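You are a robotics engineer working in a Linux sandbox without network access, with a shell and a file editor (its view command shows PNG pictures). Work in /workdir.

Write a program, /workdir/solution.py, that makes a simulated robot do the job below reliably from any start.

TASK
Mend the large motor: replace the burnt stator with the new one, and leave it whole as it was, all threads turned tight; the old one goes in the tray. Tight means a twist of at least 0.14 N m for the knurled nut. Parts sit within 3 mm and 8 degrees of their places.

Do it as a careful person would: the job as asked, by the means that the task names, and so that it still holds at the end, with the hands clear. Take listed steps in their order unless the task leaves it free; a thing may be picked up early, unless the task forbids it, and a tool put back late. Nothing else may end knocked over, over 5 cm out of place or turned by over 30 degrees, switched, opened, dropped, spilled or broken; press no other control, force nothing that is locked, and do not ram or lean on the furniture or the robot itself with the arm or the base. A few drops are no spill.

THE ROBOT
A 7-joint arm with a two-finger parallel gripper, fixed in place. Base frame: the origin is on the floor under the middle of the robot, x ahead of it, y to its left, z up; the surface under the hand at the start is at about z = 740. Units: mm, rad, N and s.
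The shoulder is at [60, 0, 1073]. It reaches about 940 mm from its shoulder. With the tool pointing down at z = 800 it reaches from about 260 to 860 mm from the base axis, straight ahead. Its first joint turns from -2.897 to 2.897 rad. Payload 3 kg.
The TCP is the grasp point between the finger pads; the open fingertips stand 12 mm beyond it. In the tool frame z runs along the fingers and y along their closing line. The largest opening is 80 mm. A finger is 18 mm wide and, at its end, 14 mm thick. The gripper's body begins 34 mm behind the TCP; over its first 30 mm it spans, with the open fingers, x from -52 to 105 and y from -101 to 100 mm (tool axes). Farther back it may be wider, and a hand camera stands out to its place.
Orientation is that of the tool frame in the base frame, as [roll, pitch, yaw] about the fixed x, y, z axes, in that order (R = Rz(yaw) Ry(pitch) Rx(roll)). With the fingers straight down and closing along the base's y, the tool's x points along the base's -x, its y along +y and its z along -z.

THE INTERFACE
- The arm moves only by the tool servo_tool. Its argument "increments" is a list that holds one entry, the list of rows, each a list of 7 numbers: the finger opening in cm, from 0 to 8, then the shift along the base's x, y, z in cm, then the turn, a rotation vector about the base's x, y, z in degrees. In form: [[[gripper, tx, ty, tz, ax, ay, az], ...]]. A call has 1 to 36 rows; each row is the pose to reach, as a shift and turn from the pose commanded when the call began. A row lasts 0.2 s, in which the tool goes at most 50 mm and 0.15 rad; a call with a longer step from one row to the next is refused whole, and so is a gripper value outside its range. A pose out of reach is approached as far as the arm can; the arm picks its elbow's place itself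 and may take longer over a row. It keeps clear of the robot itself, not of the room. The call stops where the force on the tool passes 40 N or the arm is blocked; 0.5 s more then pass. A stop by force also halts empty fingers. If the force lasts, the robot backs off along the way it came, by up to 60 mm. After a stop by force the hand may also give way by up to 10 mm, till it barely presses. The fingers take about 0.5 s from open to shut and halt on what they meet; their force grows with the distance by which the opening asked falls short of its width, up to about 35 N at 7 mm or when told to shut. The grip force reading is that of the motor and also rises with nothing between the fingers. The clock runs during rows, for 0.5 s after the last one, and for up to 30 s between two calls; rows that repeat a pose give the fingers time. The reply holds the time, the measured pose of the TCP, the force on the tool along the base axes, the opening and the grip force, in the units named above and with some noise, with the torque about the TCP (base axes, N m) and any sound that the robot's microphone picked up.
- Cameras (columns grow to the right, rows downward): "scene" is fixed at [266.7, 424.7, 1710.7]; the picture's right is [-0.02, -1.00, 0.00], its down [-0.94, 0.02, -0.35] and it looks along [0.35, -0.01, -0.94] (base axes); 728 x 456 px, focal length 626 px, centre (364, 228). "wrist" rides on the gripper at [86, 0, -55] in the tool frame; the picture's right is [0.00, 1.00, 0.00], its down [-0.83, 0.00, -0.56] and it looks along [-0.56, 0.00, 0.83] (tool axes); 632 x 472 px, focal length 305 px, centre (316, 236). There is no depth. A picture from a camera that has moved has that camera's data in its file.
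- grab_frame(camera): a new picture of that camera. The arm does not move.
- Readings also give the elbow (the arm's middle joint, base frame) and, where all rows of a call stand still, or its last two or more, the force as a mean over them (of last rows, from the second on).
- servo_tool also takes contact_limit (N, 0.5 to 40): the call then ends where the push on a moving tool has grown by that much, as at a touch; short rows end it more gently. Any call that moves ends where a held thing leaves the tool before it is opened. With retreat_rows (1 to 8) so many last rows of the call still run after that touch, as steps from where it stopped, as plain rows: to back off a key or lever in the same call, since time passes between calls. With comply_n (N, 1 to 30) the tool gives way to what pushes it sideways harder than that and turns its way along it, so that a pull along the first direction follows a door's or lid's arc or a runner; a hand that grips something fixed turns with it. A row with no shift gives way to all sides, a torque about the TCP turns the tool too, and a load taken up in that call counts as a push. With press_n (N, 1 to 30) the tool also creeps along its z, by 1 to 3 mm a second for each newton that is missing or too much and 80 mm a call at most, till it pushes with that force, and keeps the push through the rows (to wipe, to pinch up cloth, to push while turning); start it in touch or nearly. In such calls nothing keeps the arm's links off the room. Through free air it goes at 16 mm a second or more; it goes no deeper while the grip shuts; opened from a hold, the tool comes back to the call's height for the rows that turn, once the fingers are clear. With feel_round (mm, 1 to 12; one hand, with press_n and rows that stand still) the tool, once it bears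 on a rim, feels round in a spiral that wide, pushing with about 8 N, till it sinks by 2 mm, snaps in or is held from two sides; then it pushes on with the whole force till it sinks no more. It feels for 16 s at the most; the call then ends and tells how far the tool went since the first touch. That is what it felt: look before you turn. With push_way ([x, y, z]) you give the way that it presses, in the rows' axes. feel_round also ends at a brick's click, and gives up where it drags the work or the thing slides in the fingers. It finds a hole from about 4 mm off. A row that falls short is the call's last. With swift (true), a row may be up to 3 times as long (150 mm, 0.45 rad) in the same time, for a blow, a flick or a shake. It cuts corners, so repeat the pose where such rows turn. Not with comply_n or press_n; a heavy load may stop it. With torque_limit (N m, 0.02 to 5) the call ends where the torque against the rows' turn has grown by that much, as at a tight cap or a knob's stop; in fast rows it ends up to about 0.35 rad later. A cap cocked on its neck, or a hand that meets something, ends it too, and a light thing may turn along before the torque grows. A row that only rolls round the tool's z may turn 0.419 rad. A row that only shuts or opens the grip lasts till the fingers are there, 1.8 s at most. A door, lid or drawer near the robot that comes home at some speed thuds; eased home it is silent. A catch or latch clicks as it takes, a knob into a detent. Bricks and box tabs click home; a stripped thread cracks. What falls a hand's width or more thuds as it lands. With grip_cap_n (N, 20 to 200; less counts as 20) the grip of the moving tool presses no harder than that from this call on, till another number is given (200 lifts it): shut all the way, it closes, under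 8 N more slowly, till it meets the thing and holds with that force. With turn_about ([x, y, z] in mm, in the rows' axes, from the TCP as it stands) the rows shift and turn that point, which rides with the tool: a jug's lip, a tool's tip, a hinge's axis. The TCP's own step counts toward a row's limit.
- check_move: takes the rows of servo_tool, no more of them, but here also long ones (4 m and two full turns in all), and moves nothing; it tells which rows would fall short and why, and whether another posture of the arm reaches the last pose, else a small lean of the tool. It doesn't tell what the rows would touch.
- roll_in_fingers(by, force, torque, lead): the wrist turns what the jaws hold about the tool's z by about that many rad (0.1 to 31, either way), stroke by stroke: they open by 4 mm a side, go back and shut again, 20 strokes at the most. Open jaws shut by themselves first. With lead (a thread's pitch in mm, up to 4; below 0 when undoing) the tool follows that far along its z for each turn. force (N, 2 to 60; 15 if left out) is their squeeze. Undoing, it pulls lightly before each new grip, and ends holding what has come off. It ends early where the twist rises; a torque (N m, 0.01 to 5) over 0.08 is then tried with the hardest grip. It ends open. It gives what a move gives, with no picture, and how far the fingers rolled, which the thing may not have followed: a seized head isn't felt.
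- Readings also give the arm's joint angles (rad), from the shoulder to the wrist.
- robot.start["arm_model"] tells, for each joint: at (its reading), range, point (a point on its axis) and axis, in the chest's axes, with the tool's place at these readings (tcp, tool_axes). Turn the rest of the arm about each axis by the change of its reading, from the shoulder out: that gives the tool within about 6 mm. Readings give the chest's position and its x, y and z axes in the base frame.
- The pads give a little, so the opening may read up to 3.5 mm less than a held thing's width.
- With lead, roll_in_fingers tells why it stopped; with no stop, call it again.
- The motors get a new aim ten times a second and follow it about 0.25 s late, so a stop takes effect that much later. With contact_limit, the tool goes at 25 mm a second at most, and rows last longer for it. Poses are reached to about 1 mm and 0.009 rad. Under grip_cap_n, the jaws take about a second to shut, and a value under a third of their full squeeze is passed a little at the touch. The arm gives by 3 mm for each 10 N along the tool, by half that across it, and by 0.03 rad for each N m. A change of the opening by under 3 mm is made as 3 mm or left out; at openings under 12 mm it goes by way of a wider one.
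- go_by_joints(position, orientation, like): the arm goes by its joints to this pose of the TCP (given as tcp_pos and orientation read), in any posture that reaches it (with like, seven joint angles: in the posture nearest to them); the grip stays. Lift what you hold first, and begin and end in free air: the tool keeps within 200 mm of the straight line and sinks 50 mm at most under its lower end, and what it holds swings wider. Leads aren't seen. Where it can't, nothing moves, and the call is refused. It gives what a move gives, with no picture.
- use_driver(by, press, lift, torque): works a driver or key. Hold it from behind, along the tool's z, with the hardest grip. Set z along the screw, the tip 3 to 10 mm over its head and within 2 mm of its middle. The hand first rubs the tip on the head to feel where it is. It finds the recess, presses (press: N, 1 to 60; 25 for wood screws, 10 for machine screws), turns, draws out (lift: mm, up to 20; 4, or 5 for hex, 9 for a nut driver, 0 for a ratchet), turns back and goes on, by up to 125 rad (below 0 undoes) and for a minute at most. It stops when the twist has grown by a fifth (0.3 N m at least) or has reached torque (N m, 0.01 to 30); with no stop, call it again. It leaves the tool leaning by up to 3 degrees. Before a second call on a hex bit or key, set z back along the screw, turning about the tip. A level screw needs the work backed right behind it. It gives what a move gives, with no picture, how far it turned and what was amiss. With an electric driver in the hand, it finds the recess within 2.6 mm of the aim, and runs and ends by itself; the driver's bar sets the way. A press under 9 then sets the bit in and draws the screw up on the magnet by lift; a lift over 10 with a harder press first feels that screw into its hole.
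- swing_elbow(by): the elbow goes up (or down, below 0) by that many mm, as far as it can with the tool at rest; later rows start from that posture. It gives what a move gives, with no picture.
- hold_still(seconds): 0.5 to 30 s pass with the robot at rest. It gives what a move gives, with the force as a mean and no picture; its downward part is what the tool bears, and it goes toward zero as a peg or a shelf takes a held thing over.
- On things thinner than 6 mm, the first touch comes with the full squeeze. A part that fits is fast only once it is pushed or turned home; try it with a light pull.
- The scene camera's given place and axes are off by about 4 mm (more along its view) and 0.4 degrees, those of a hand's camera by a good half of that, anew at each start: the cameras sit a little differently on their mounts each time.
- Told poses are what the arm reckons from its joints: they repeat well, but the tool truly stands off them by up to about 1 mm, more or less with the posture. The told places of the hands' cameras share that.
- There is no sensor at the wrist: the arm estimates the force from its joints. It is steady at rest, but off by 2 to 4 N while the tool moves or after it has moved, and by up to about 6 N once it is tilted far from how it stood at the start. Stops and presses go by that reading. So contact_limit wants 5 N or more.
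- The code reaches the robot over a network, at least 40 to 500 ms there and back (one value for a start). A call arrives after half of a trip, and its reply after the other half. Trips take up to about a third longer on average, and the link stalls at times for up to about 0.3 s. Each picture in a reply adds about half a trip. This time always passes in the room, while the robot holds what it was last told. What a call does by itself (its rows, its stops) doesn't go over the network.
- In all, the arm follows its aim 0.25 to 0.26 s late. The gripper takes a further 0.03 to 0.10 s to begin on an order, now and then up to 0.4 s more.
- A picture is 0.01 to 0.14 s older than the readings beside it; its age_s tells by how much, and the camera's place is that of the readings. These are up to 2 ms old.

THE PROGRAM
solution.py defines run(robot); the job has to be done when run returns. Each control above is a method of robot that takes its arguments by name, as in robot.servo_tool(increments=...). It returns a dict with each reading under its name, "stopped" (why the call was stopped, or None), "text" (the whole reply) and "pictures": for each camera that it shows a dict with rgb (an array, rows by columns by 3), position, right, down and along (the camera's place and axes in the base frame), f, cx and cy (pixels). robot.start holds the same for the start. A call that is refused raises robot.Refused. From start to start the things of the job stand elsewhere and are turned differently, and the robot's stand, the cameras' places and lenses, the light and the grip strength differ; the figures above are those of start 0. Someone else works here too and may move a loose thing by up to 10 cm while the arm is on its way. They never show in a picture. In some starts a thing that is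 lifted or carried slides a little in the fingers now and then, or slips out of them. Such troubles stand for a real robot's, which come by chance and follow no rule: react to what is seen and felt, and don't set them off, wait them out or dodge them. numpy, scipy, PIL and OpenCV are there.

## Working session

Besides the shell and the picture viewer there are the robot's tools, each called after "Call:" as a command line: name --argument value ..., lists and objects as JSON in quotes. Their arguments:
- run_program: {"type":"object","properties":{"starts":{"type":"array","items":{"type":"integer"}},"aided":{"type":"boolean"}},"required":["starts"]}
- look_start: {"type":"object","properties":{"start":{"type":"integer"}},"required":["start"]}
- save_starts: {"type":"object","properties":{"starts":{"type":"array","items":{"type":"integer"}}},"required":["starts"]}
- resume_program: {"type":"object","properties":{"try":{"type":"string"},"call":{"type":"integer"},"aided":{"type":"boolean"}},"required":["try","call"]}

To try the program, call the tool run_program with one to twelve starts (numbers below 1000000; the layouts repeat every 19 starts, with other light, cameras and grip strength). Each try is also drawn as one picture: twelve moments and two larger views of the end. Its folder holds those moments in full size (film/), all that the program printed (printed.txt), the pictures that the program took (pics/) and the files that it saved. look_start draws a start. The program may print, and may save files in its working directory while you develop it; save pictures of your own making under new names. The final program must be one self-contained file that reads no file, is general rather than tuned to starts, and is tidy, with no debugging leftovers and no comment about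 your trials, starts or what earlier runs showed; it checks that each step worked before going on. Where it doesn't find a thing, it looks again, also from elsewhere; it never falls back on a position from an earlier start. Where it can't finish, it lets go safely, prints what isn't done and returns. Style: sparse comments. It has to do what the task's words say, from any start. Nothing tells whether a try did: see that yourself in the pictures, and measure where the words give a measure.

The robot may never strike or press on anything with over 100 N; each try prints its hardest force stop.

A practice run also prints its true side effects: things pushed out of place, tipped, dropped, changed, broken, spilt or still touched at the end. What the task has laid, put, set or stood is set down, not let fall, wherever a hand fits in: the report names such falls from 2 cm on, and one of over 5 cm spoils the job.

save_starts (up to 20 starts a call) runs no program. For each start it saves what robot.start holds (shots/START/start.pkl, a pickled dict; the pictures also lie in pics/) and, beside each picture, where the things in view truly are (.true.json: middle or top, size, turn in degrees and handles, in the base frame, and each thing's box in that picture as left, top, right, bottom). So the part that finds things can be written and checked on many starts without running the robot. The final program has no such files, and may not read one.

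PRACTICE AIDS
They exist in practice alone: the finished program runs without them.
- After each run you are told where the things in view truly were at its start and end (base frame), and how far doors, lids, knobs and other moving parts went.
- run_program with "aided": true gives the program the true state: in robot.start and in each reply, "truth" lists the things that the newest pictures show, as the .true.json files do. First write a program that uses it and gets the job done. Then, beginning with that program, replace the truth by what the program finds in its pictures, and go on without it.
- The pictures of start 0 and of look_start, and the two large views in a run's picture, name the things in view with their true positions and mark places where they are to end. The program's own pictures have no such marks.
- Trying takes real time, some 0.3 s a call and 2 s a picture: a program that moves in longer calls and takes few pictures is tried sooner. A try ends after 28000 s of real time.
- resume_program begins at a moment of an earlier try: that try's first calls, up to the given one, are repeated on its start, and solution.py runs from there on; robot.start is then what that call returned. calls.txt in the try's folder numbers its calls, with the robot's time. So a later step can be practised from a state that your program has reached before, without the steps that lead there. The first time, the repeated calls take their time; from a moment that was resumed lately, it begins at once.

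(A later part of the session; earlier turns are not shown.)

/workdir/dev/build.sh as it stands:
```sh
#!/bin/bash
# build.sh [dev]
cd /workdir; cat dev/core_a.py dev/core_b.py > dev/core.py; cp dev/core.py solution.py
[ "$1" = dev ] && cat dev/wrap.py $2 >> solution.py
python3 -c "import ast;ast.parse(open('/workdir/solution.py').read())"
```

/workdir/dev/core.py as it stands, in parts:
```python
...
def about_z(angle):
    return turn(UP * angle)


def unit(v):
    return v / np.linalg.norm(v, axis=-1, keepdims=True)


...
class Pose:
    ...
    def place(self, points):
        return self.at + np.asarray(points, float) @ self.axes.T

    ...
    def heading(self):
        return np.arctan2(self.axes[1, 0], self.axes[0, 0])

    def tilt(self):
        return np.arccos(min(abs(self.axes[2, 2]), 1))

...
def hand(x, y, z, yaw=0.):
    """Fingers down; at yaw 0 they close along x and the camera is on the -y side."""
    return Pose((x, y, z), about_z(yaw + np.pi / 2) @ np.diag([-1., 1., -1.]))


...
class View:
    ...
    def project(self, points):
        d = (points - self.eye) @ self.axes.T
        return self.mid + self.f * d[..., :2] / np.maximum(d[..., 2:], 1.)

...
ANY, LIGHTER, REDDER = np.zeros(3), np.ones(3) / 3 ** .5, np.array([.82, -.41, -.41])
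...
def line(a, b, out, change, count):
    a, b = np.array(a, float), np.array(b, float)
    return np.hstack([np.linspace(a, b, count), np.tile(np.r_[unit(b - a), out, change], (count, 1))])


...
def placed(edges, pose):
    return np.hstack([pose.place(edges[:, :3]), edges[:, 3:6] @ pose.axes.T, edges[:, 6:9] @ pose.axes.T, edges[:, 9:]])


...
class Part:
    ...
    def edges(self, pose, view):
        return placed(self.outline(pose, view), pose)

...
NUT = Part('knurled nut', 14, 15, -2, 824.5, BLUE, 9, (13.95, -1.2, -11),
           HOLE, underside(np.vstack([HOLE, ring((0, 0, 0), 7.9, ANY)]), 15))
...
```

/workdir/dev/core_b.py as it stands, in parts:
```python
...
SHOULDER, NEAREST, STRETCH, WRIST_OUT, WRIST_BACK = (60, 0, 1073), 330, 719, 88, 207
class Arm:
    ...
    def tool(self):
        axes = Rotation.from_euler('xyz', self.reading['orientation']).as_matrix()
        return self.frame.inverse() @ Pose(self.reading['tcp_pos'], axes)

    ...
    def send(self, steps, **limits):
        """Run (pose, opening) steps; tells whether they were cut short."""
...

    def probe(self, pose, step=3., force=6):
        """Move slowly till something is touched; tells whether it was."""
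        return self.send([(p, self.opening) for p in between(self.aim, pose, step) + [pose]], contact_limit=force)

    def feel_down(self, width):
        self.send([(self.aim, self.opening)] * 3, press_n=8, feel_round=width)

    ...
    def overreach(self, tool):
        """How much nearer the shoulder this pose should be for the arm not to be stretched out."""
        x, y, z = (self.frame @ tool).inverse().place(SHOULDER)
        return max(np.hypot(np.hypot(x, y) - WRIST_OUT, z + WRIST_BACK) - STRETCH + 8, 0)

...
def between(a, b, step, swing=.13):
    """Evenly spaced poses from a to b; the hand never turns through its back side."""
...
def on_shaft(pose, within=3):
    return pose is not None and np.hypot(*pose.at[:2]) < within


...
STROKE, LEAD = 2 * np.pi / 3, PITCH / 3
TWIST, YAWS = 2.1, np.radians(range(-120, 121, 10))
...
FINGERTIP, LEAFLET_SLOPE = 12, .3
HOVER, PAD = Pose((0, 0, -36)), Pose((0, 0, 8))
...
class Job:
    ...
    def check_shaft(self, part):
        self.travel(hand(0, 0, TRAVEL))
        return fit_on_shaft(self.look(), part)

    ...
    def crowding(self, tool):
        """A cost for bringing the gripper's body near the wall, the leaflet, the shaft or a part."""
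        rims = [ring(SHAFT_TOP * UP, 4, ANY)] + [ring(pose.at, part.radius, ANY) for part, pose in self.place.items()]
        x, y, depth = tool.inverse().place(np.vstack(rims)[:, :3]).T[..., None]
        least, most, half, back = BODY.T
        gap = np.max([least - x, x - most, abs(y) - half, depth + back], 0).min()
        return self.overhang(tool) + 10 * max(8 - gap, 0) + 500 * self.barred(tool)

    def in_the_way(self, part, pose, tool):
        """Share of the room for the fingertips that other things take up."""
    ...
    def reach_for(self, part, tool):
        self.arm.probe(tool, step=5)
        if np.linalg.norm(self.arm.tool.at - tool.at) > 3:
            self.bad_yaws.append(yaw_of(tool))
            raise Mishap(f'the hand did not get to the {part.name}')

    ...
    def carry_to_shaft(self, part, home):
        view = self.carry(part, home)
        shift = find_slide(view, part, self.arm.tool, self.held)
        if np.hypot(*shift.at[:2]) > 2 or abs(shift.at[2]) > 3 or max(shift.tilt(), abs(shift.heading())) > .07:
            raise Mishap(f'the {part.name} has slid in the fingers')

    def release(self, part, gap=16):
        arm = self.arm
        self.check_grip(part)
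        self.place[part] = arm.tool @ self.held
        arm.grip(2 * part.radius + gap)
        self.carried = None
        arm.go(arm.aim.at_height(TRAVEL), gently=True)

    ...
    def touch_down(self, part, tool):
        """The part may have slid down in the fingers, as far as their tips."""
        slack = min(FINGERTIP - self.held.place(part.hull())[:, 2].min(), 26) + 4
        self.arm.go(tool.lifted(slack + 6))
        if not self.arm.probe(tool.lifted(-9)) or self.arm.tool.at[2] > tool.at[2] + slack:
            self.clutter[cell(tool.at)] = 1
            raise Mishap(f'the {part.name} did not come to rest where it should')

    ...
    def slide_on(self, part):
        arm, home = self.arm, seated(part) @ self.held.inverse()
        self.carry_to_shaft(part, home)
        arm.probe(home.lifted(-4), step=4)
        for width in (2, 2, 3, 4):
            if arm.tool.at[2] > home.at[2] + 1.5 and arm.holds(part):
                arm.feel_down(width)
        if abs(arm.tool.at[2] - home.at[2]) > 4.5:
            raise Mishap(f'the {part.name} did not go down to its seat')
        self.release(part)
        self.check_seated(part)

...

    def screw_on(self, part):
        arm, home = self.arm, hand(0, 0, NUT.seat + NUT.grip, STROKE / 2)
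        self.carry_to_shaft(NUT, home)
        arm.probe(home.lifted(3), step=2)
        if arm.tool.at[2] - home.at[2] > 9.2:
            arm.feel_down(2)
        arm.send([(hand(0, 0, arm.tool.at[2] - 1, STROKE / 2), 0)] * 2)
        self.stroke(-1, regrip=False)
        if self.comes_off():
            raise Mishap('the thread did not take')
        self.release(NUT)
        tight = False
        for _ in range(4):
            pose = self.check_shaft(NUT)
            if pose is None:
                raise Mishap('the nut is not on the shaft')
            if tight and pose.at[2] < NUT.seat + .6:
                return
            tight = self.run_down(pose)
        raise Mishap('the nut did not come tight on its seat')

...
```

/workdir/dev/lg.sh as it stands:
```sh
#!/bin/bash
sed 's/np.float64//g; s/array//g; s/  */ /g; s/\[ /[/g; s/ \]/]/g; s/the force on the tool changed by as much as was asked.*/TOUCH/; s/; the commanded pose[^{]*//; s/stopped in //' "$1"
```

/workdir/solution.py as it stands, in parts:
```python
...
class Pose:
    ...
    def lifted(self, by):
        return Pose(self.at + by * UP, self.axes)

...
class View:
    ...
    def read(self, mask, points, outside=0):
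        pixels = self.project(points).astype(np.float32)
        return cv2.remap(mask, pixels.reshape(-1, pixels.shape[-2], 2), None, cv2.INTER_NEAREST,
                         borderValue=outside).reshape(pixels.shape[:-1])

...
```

```bash
cd /workdir && python3 - <<'E'
p='dev/core_b.py'; s=open(p).read()
old=s[s.index("    def probe(self"):s.index("    def feel_down")]
s=s.replace(old,'''    def probe(self, pose, step=3., force=6, creep=0):
        """Move slowly, and the last `creep` mm more so, till something is touched; tells whether it was."""
        near = pose @ Pose((0, 0, -creep))
        path = between(self.aim, near, step) + between(near, pose, 1.2) + [pose]
        return self.send([(p, self.opening) for p in path], contact_limit=force)

''')
s=s.replace("""        self.arm.probe(tool, step=5)
        if np.linalg.norm""","""        self.arm.probe(tool, step=5, creep=4)
        if np.linalg.norm""")
s=s.replace("self.arm.probe(tool.lifted(-9)) or","self.arm.probe(tool.lifted(-9), creep=13) or")
s=s.replace("arm.probe(home.lifted(-4), step=4)","arm.probe(home.lifted(-4), step=4, creep=8)")
open(p,'w').write(s)
E
diff dev/bak_b_031.py dev/core_b.py; dev/build.sh; awk 'length>120{print FILENAME": "FNR": "length}' solution.py; python3 - <<'E'
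import ast,re,collections
src=open('/workdir/solution.py').read(); t=ast.parse(src)
words=collections.Counter(re.findall(r'[A-Za-z_]\w*',src))
defs=set()
for n in ast.walk(t):
    if isinstance(n,(ast.FunctionDef,ast.ClassDef)): defs.add(n.name)
    if isinstance(n,ast.Name) and isinstance(n.ctx,ast.Store): defs.add(n.id)
    if isinstance(n,ast.Attribute) and isinstance(n.ctx,ast.Store): defs.add(n.attr)
    if isinstance(n,ast.arg): defs.add(n.arg)
print([d for d in defs if words[d]<2])
for f in ast.walk(t):
    if isinstance(f,ast.FunctionDef):
        st={n.id for n in ast.walk(f) if isinstance(n,ast.Name) and isinstance(n.ctx,ast.Store)}|{a.arg for a in f.args.args}
        ld={n.id for n in ast.walk(f) if isinstance(n,ast.Name) and isinstance(n.ctx,ast.Load)}
        if st-ld-{'_','self'}: print(f.name, st-ld)
E
```

```text
50,52c50,54
<     def probe(self, pose, step=3., force=6):
<         """Move slowly till something is touched; tells whether it was."""
<         return self.send([(p, self.opening) for p in between(self.aim, pose, step) + [pose]], contact_limit=force)
---
>     def probe(self, pose, step=3., force=6, creep=0):
>         """Move slowly, and the last `creep` mm more so, till something is touched; tells whether it was."""
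>         near = pose @ Pose((0, 0, -creep))
>         path = between(self.aim, near, step) + between(near, pose, 1.2) + [pose]
>         return self.send([(p, self.opening) for p in path], contact_limit=force)
215c217,218
<     return fallen if rival > (1.65 - alone if fallen.fallen() == 1 else 1 - .3 * alone) else None
---
>     needed = 1.65 - alone if fallen.fallen() == 1 else 1 - .3 * alone
>     return fallen if rival > (.62 if part is BURNT and floor == TRAY_FLOOR else needed) else None
426a430
>         self.tray = find_tray(view) or self.tray
555c559
<         self.arm.probe(tool, step=5)
---
>         self.arm.probe(tool, step=5, creep=4)
612c616
<         if not self.arm.probe(tool.lifted(-9)) or self.arm.tool.at[2] > tool.at[2] + slack:
---
>         if not self.arm.probe(tool.lifted(-9), creep=13) or self.arm.tool.at[2] > tool.at[2] + slack:
657c661
<         arm.probe(home.lifted(-4), step=4)
---
>         arm.probe(home.lifted(-4), step=4, creep=8)
solution.py: 137: 121
solution.py: 307: 121
solution.py: 439: 122
solution.py: 721: 126
solution.py: 833: 123
solution.py: 847: 126
['run', '__matmul__']
screw_on {'_', 'part'}
```

```bash
cd /workdir && for n in 137 307 439 721 833 847; do sed -n "$((n-1)),$((n+1))p" solution.py; echo --; done; awk 'length>118' solution.py | wc -l
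```

```text
        """Middles of the patches that cover so many square mm at height z."""
        _, _, stats, middles = cv2.connectedComponentsWithStats(cv2.morphologyEx(mask, cv2.MORPH_CLOSE, np.ones((5, 5))))
        found = []
--
    for angle in np.radians(range(0, 360, 30)):
        edges.append(placed(line((19.2, -2, -1.75), (19.2, 2, -1.75), (1, 0, 0), -REDDER, 3), Pose(axes=about_z(angle))))
        for s in (-1, 1):
--
        out = self.outward(tool.at)
        return Pose(tool.at + unit(out) * (max(NEAREST - np.linalg.norm(out), 0) - 1.1 * self.overreach(tool)), tool.axes)

--
                view.hang(self.mount + p[:6])
            return np.r_[np.ravel([v.project(np.r_[p[6:], NUT.seat]) - m for v, m in zip(views, marks)]) / .3, p[:6] / spread]

--
        r = part.radius
        points = tool.place([[(x, side * y, FINGERTIP) for x in (-10, -5, 0, 5, 10) for y in np.linspace(r + 4, r + 24, 6)]
                             for side in (-1, 1)])
--
            yaw = yaw_of(tool)
            effort = (4 * abs(yaw) + 400 * max(abs(yaw) - TWIST, 0) + sum(40 * (abs(yaw - bad) < .4) for bad in self.bad_yaws)
                      + (4 * abs(hold.heading()) if square else 40 + 40 * tool.tilt()))
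--
10
```

```bash
cd /workdir && python3 - <<'E'
def sub(p, pairs):
    s=open(p).read()
    for a,b in pairs:
        assert s.count(a)==1,(a,s.count(a))
        s=s.replace(a,b)
    open(p,'w').write(s)
sub('dev/core_a.py',[
("""        _, _, stats, middles = cv2.connectedComponentsWithStats(cv2.morphologyEx(mask, cv2.MORPH_CLOSE, np.ones((5, 5))))
""","""        closed = cv2.morphologyEx(mask, cv2.MORPH_CLOSE, np.ones((5, 5)))
        _, _, stats, middles = cv2.connectedComponentsWithStats(closed)
"""),
("""        edges.append(placed(line((19.2, -2, -1.75), (19.2, 2, -1.75), (1, 0, 0), -REDDER, 3), Pose(axes=about_z(angle))))
""","""        coil = line((19.2, -2, -1.75), (19.2, 2, -1.75), (1, 0, 0), -REDDER, 3)
        edges.append(placed(coil, Pose(axes=about_z(angle))))
""")])
sub('dev/core_b.py',[
("""        return Pose(tool.at + unit(out) * (max(NEAREST - np.linalg.norm(out), 0) - 1.1 * self.overreach(tool)), tool.axes)
""","""        shift = max(NEAREST - np.linalg.norm(out), 0) - 1.1 * self.overreach(tool)
        return Pose(tool.at + shift * unit(out), tool.axes)
"""),
("""            return np.r_[np.ravel([v.project(np.r_[p[6:], NUT.seat]) - m for v, m in zip(views, marks)]) / .3, p[:6] / spread]
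""","""            gaps = [view.project(np.r_[p[6:], NUT.seat]) - mark for view, mark in zip(views, marks)]
            return np.r_[np.ravel(gaps) / .3, p[:6] / spread]
"""),
("""        r = part.radius
        points = tool.place([[(x, side * y, FINGERTIP) for x in (-10, -5, 0, 5, 10) for y in np.linspace(r + 4, r + 24, 6)]
                             for side in (-1, 1)])
""","""        span = part.radius + np.linspace(4, 24, 6)
        points = tool.place([[(x, side * y, FINGERTIP) for x in (-10, -5, 0, 5, 10) for y in span] for side in (-1, 1)])
"""),
("""            effort = (4 * abs(yaw) + 400 * max(abs(yaw) - TWIST, 0) + sum(40 * (abs(yaw - bad) < .4) for bad in self.bad_yaws)
                      + (4 * abs(hold.heading()) if square else 40 + 40 * tool.tilt()))
            return effort if on_shaft(pose) else (effort + self.crowding(tool) + 150 * self.in_the_way(part, pose, tool)
                                                  + 10 * self.arm.overreach(tool @ HOVER))
""","""            effort = (4 * abs(yaw) + 400 * max(abs(yaw) - TWIST, 0)
                      + 40 * sum(abs(yaw - bad) < .4 for bad in self.bad_yaws)
                      + (4 * abs(hold.heading()) if square else 40 + 40 * tool.tilt()))
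            if on_shaft(pose):
                return effort
            return (effort + self.crowding(tool) + 150 * self.in_the_way(part, pose, tool)
                    + 10 * self.arm.overreach(tool @ HOVER))
"""),
("""    def screw_on(self, part):
        arm, home = self.arm, hand(0, 0, NUT.seat + NUT.grip, STROKE / 2)
        self.carry_to_shaft(NUT, home)
""","""    def screw_on(self, nut):
        arm, home = self.arm, hand(0, 0, nut.seat + nut.grip, STROKE / 2)
        self.carry_to_shaft(nut, home)
"""),
("""        self.release(NUT)
        tight = False
        for _ in range(4):
            pose = self.check_shaft(NUT)
""","""        self.release(nut)
        tight = False
        for _ in range(4):
            pose = self.check_shaft(nut)
"""),
("if tight and pose.at[2] < NUT.seat + .6:","if tight and pose.at[2] < nut.seat + .6:"),
])
E
dev/build.sh dev; awk 'length>120{print FILENAME": "FNR": "length}' dev/core.py; for d in runs/032_start19 runs/032_start34; do dev/lg.sh $d/log.txt | grep -A60 ">> screw_on" | grep "torqu\|turned" | tail -12 | cut -c1-200; done
```

```text
 turned 2.093 true c [-0.1 1.4 824.] yaw -15 tilt 0
 turned 2.102 true c [-0.1 1.4 824.] yaw -135 tilt 0
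 turned 2.098 true c [-0.1 1.4 823.] yaw 105 tilt 0
 turned 2.102 true c [-0.1 1.4 823.] yaw -16 tilt 0
 turned 2.095 true c [-0.1 1.4 822.] yaw -136 tilt 0
 turned 2.100 true c [-0.1 1.4 822.] yaw 104 tilt 0
 turned 2.100 true c [-0.1 1.4 822.] yaw -16 tilt 0
 turned 2.095 true c [-0.1 1.4 821.] yaw -136 tilt 0
 turned 2.098 true c [-0.1 1.4 821.] yaw 104 tilt 0
 turned 2.096 true c [-0.1 1.4 820.] yaw -16 tilt 0
 turned 2.097 true c [-0.1 1.4 820.] yaw -136 tilt 0
 turned 2.103 true c [0.4 0.6 824.] yaw -107 tilt 0
 turned 2.098 true c [0.4 0.6 824.] yaw 134 tilt 0
 turned 2.101 true c [0.4 0.6 823.] yaw 14 tilt 0
 turned 2.101 true c [0.4 0.6 823.] yaw -107 tilt 0
 turned 2.097 true c [0.4 0.6 822.] yaw 134 tilt 0
 turned 2.099 true c [0.4 0.6 822.] yaw 14 tilt 0
 turned 2.099 true c [0.4 0.6 822.] yaw -106 tilt 0
 turned 2.103 true c [0.4 0.6 821.] yaw 134 tilt 0
 turned 2.098 true c [0.4 0.6 821.] yaw 14 tilt 0
 turned 2.097 true c [0.4 0.6 820.] yaw -106 tilt 0
 turned 2.097 true c [0.4 0.6 820.] yaw 134 tilt 0
```

```bash
cd /workdir && for d in runs/032_start19 runs/032_start34 runs/032_start35; do dev/lg.sh $d/log.txt | tail -n 34 | grep -v ">> stroke" | cut -c1-210; echo; done
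```

```text
234 432.2 servo [0.5 0. 824.8] yaw 60.0 tilt 0.1 F [-1. 0.3 0.9] Tz -0.03 w 26.6 elb 58 
235 434.2 servo [-0.3 -0.1 824.3] yaw -60.2 tilt 0.2 F [-3.2 -0.9 1.2] Tz -0.13 w 26.6 elb -5 
 turned 2.098 true c [-0.1 1.4 818.] yaw 103 tilt 0
236 437.8 servo [0.3 -0.3 824.4] yaw 60.2 tilt 0.5 F [0.9 0.1 0.6] Tz -0.12 w 26.6 elb 57 
237 439.8 servo [-0.3 -0.1 824.5] yaw -60.3 tilt 0.1 F [-1.7 -0.6 1.8] Tz -0.43 w 26.4 elb -5 
 turned 2.100 true c [-0.1 1.4 818.] yaw -17 tilt 0
238 443.6 servo [0.3 -0. 824.1] yaw 60.2 tilt 0.0 F [-0.3 3.1 0.8] Tz -0.12 w 26.6 elb 58 
239 445.6 servo [-0.4 0.3 823.6] yaw -60.1 tilt 0.1 F [-0.2 0.6 1.2] Tz -0.38 w 26.6 elb -5 
 turned 2.095 true c [-0.1 1.4 817.] yaw -136 tilt 0
240 449.3 servo [0.4 -0. 823.5] yaw 59.9 tilt 0.1 F [2. 1.1 -0.4] Tz -0.07 w 26.6 elb 58 
241 455.9 servo {'torqu': 0.4} [-0.1 0.1 822.9] yaw -59.7 tilt 0.1 F [-3. -0.2 -0.4] Tz 0.15 w 26.6 elb -4 
 turned 2.088 true c [-0.1 1.4 817.] yaw 105 tilt 0
242 459.3 servo [0.4 -0.2 823.4] yaw 60.3 tilt 0.2 F [2.1 -0.7 -1.3] Tz -0.1 w 26.6 elb 58 
243 460.3 servo {'torqu': 0.4} [0.1 0. 823.8] yaw 56.1 tilt 0.2 F [1.9 0.1 2.6] Tz -0.07 w 26.6 elb 57 row 3: the torque grew by the amount asked
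 turned 0.067 true c [-0.1 1.4 817.] yaw 104 tilt 0
244 462.7 servo [-0.1 0.2 823.8] yaw 59.9 tilt 0.3 F [2.4 0.2 1.8] Tz -0.05 w 26.4 elb 58 
245 463.9 servo {'torqu': 0.4} [-0.1 0.2 823.8] yaw 57.1 tilt 0.1 F [0.9 0.4 0.1] Tz -0.1 w 26.6 elb 57 row 3: the torque grew by the amount asked
 turned 0.050 true c [-0.1 1.4 817.] yaw 104 tilt 0
246 466.3 servo [-0.4 0.3 824.] yaw 60.2 tilt 0.2 F [1.7 -0.8 -0.7] Tz -0.15 w 26.4 elb 58 
247 467.3 servo {'torqu': 0.4} [-0.4 0.4 824.] yaw 57.3 tilt 0.1 F [2.2 2.6 0.4] Tz -0.18 w 26.6 elb 57 row 3: the torque grew by the amount asked
 turned 0.046 true c [-0.1 1.4 817.] yaw 104 tilt 0
248 468.7 servo [-0.4 0.4 824.] yaw 57.3 tilt 0.1 F [2. 2.8 0.3] Tz -0.16 w 44.5 elb 57 
249 469.8 servo [-0.6 0. 849.4] yaw 57.3 tilt 0.1 F [0.4 2. 0.] Tz -0.11 w 44.5 elb 54 
250 472.2 servo [-0.6 0. 849.8] yaw 0.1 tilt 0.3 F [-2.6 0.3 0.5] Tz -0.19 w 44.5 elb 27 
251 pic v039 wrist
 fit knurled nut [-0.16 0. 824.32] hd -90.0 tilt 0.0 moved [-0.2 0. -0.2] agree 0.95 shows 1.00 true c [-0.1 1.4 817.] yaw 104 tilt 0
252 474.2 servo [-20. -129.5 1000.3] yaw 0.2 tilt 0.1 F [-0. 0.6 0.6] Tz -0.25 w 80.0 elb -23 

229 470.1 servo [0.1 0.3 824.1] yaw 59.9 tilt 0.2 F [0.4 1.3 0.2] Tz 0.06 w 26.6 elb -4 
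230 472.2 servo [0.2 0.3 823.8] yaw -60.2 tilt 0.1 F [0.3 0.8 0.6] Tz 0.17 w 26.6 elb -69 
 turned 2.099 true c [0.4 0.6 818.] yaw 14 tilt 0
231 476.0 servo [0.1 0.3 824.] yaw 60.0 tilt 0.0 F [1.3 2.2 0.5] Tz 0.17 w 26.6 elb -6 
232 478.2 servo [0.1 0.3 823.5] yaw -60.2 tilt 0.1 F [0.6 0.2 0.7] Tz -0.07 w 26.6 elb -67 
 turned 2.098 true c [0.4 0.6 818.] yaw -106 tilt 0
233 482.2 servo [-0.2 0.4 823.4] yaw 59.8 tilt 0.2 F [0.4 1.6 1.3] Tz 0.03 w 26.6 elb -8 
234 484.3 servo [0.6 0.3 823.1] yaw -60.4 tilt 0.1 F [0.6 3.7 1.4] Tz 0.19 w 26.6 elb -68 
 turned 2.101 true c [0.4 0.6 817.] yaw 134 tilt 0
235 488.3 servo [-0.1 0.3 823.] yaw 59.8 tilt 0.2 F [1.9 1.2 0.1] Tz 0.13 w 26.6 elb -4 
236 495.4 servo {'torqu': 0.4} [0.4 0.1 822.4] yaw -59.8 tilt 0.1 F [1.1 0.4 1.6] Tz 0.26 w 26.6 elb -69 
 turned 2.091 true c [0.4 0.6 817.] yaw 15 tilt 0
237 499.4 servo [0.2 0.1 823.1] yaw 59.9 tilt 0.2 F [3.6 0.6 1.1] Tz 0.13 w 26.6 elb -5 
238 500.9 servo {'torqu': 0.4} [-0.3 0.6 822.8] yaw 51.3 tilt 0.1 F [1.3 -0.2 0.8] Tz 0.06 w 26.9 elb -9 row 3: the torque grew by the amount asked
 turned 0.151 true c [0.4 0.6 817.] yaw 11 tilt 0
239 503.6 servo [0.1 0.1 823.1] yaw 59.9 tilt 0.2 F [1.2 0.1 0.8] Tz 0.08 w 26.6 elb -5 
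240 504.9 servo {'torqu': 0.4} [-0.1 0.3 823.1] yaw 54.9 tilt 0.2 F [0.4 -0.3 1.6] Tz -0.06 w 26.6 elb -6 row 3: the torque grew by the amount asked
 turned 0.088 true c [0.4 0.6 817.] yaw 11 tilt 0
241 508.0 servo [0.2 0.1 822.9] yaw 60.3 tilt 0.1 F [1. 2. 0.3] Tz 0.12 w 26.6 elb -2 
242 509.2 servo {'torqu': 0.4} [0.6 -0. 822.7] yaw 55.7 tilt 0.1 F [-0.6 0.6 0.6] Tz 0.23 w 26.6 elb -4 row 3: the torque grew by the amount asked
 turned 0.074 true c [0.4 0.6 817.] yaw 12 tilt 0
243 510.8 servo [0.6 -0. 822.7] yaw 55.9 tilt 0.1 F [-0.1 0.6 0.6] Tz 0.3 w 43.5 elb -4 
244 512.1 servo [0.4 0.1 850.5] yaw 55.9 tilt 0.1 F [1.4 0.4 0.2] Tz 0.05 w 43.5 elb -4 
245 514.7 servo [-0.8 0.2 850.2] yaw 0.3 tilt 0.1 F [0.8 1.5 0.9] Tz 0.0 w 43.5 elb -28 
246 pic v039 wrist
 fit knurled nut [-0.11 0. 824.53] hd -90.0 tilt 0.0 moved [-0.1 0. 0.] agree 0.97 shows 1.00 true c [0.4 0.6 817.] yaw 12 tilt 0
247 517.2 servo [-20.4 -129.6 999.8] yaw 0.4 tilt 0.1 F [-0.2 0.1 0.6] Tz 0.16 w 79.7 elb -18 

235 497.3 servo [-0.1 0.1 824.6] yaw 60.0 tilt 0.4 F [1.5 2.3 -1.2] Tz 0.08 w 27.0 elb -18 
236 499.5 servo [0.3 0.3 824.1] yaw -59.8 tilt 0.1 F [-0.3 1.7 -0.4] Tz 0.13 w 27.0 elb -75 
 turned 2.090 true c [-0.3 0.2 818.] yaw -3 tilt 0
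237 503.2 servo [-0. 0.2 824.] yaw 60.2 tilt 0.1 F [2. -1.3 -1.8] Tz 0.09 w 27.0 elb -18 
238 505.3 servo [0.3 0.2 823.7] yaw -59.9 tilt 0.0 F [-0.7 -0.6 -0.9] Tz 0.13 w 27.0 elb -75 
 turned 2.092 true c [-0.3 0.2 818.] yaw -123 tilt 0
239 509.3 servo [0.1 0.2 823.4] yaw 60.4 tilt 0.2 F [1. 0.1 -1.2] Tz 0.18 w 27.0 elb -18 
240 511.4 servo [0.3 0.3 823.1] yaw -59.9 tilt 0.1 F [-0.9 1.4 -0.5] Tz 0.0 w 27.0 elb -75 
 turned 2.092 true c [-0.3 0.2 817.] yaw 117 tilt 0
241 515.3 servo [-0.1 0.2 823.6] yaw 60.4 tilt 0.3 F [0.3 3. -0.7] Tz -0.04 w 27.0 elb -19 
242 524.0 servo {'torqu': 0.4} [0.3 0.3 823.3] yaw -55.9 tilt 0.2 F [0.5 2.8 -0.1] Tz 0.05 w 27.0 elb -73 row 27: the torque grew by the amount asked
 turned 2.022 true c [-0.3 0.2 817.] yaw 1 tilt 0
243 528.0 servo [-0.2 0.3 823.7] yaw 60.6 tilt 0.1 F [-0.3 -1.1 -1.6] Tz 0.17 w 27.4 elb -15 
244 530.2 servo {'torqu': 0.4} [-0. 0.3 823.6] yaw 43.5 tilt 0.2 F [1.8 -1. -0.5] Tz 0.12 w 26.6 elb -21 row 6: the torque grew by the amount asked
 turned 0.287 true c [-0.3 0.2 817.] yaw 0 tilt 0
245 533.0 servo [-0.4 0.5 823.6] yaw 60.6 tilt 0.1 F [0.1 1.3 -1.] Tz 0.17 w 27.4 elb -12 
246 535.1 servo {'torqu': 0.4} [-0.3 0.6 823.6] yaw 44.6 tilt 0.1 F [0.4 0.2 -0.9] Tz -0.09 w 26.6 elb -19 row 5: the torque grew by the amount asked
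 turned 0.268 true c [-0.3 0.2 817.] yaw 1 tilt 0
247 538.0 servo [-0. 0.2 824.1] yaw 60.4 tilt 0.1 F [0.8 1.1 -0.2] Tz 0.21 w 27.0 elb -11 
248 540.3 servo {'torqu': 0.4} [0.4 -0.1 824.4] yaw 42.7 tilt 0.2 F [0.6 0. 0.6] Tz -0.01 w 26.6 elb -17 row 5: the torque grew by the amount asked
 turned 0.301 true c [-0.3 0.2 817.] yaw 0 tilt 0
249 541.8 servo [0.3 -0.2 824.4] yaw 43.3 tilt 0.2 F [1.6 -0.2 0.] Tz 0.07 w 44.5 elb -17 
250 543.1 servo [0.2 -0.5 850.1] yaw 43.3 tilt 0.2 F [0.3 1.4 -0.8] Tz 0.11 w 44.5 elb -17 
251 545.3 servo [-0.3 -0.5 850.] yaw 0.3 tilt 0.1 F [-0.3 1.3 -0.8] Tz 0.11 w 44.5 elb -32 
252 pic v039 wrist
 fit knurled nut [0.06 0. 824.49] hd -90.0 tilt 0.0 moved [0.1 0. -0.] agree 1.00 shows 1.00 true c [-0.3 0.2 817.] yaw 0 tilt 0
253 547.7 servo [-20.2 -130. 999.3] yaw 0.4 tilt 0.1 F [1.3 0.9 -1.] Tz 0.12 w 80.2 elb -7 
```

```bash
cd /workdir && dev/build.sh && grep -n "truth\|pickle\|open(\|Spy\|debug" solution.py; wc -l solution.py; grep -c '"""\|#' solution.py; grep -n "print(" solution.py; md5sum solution.py
```

```text
1234 solution.py
74
1158:                print(f'Trying again: {mishap}.')
1185:                print('The burnt stator lies in the tray as it fell.')
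1230:            print(f'Stopped, as {reason}. Not done:', '; '.join(step[0] for step in steps[index:]))
1234:    print('The motor is mended.')
676e735420884491f572a7722ed52402  solution.py
```

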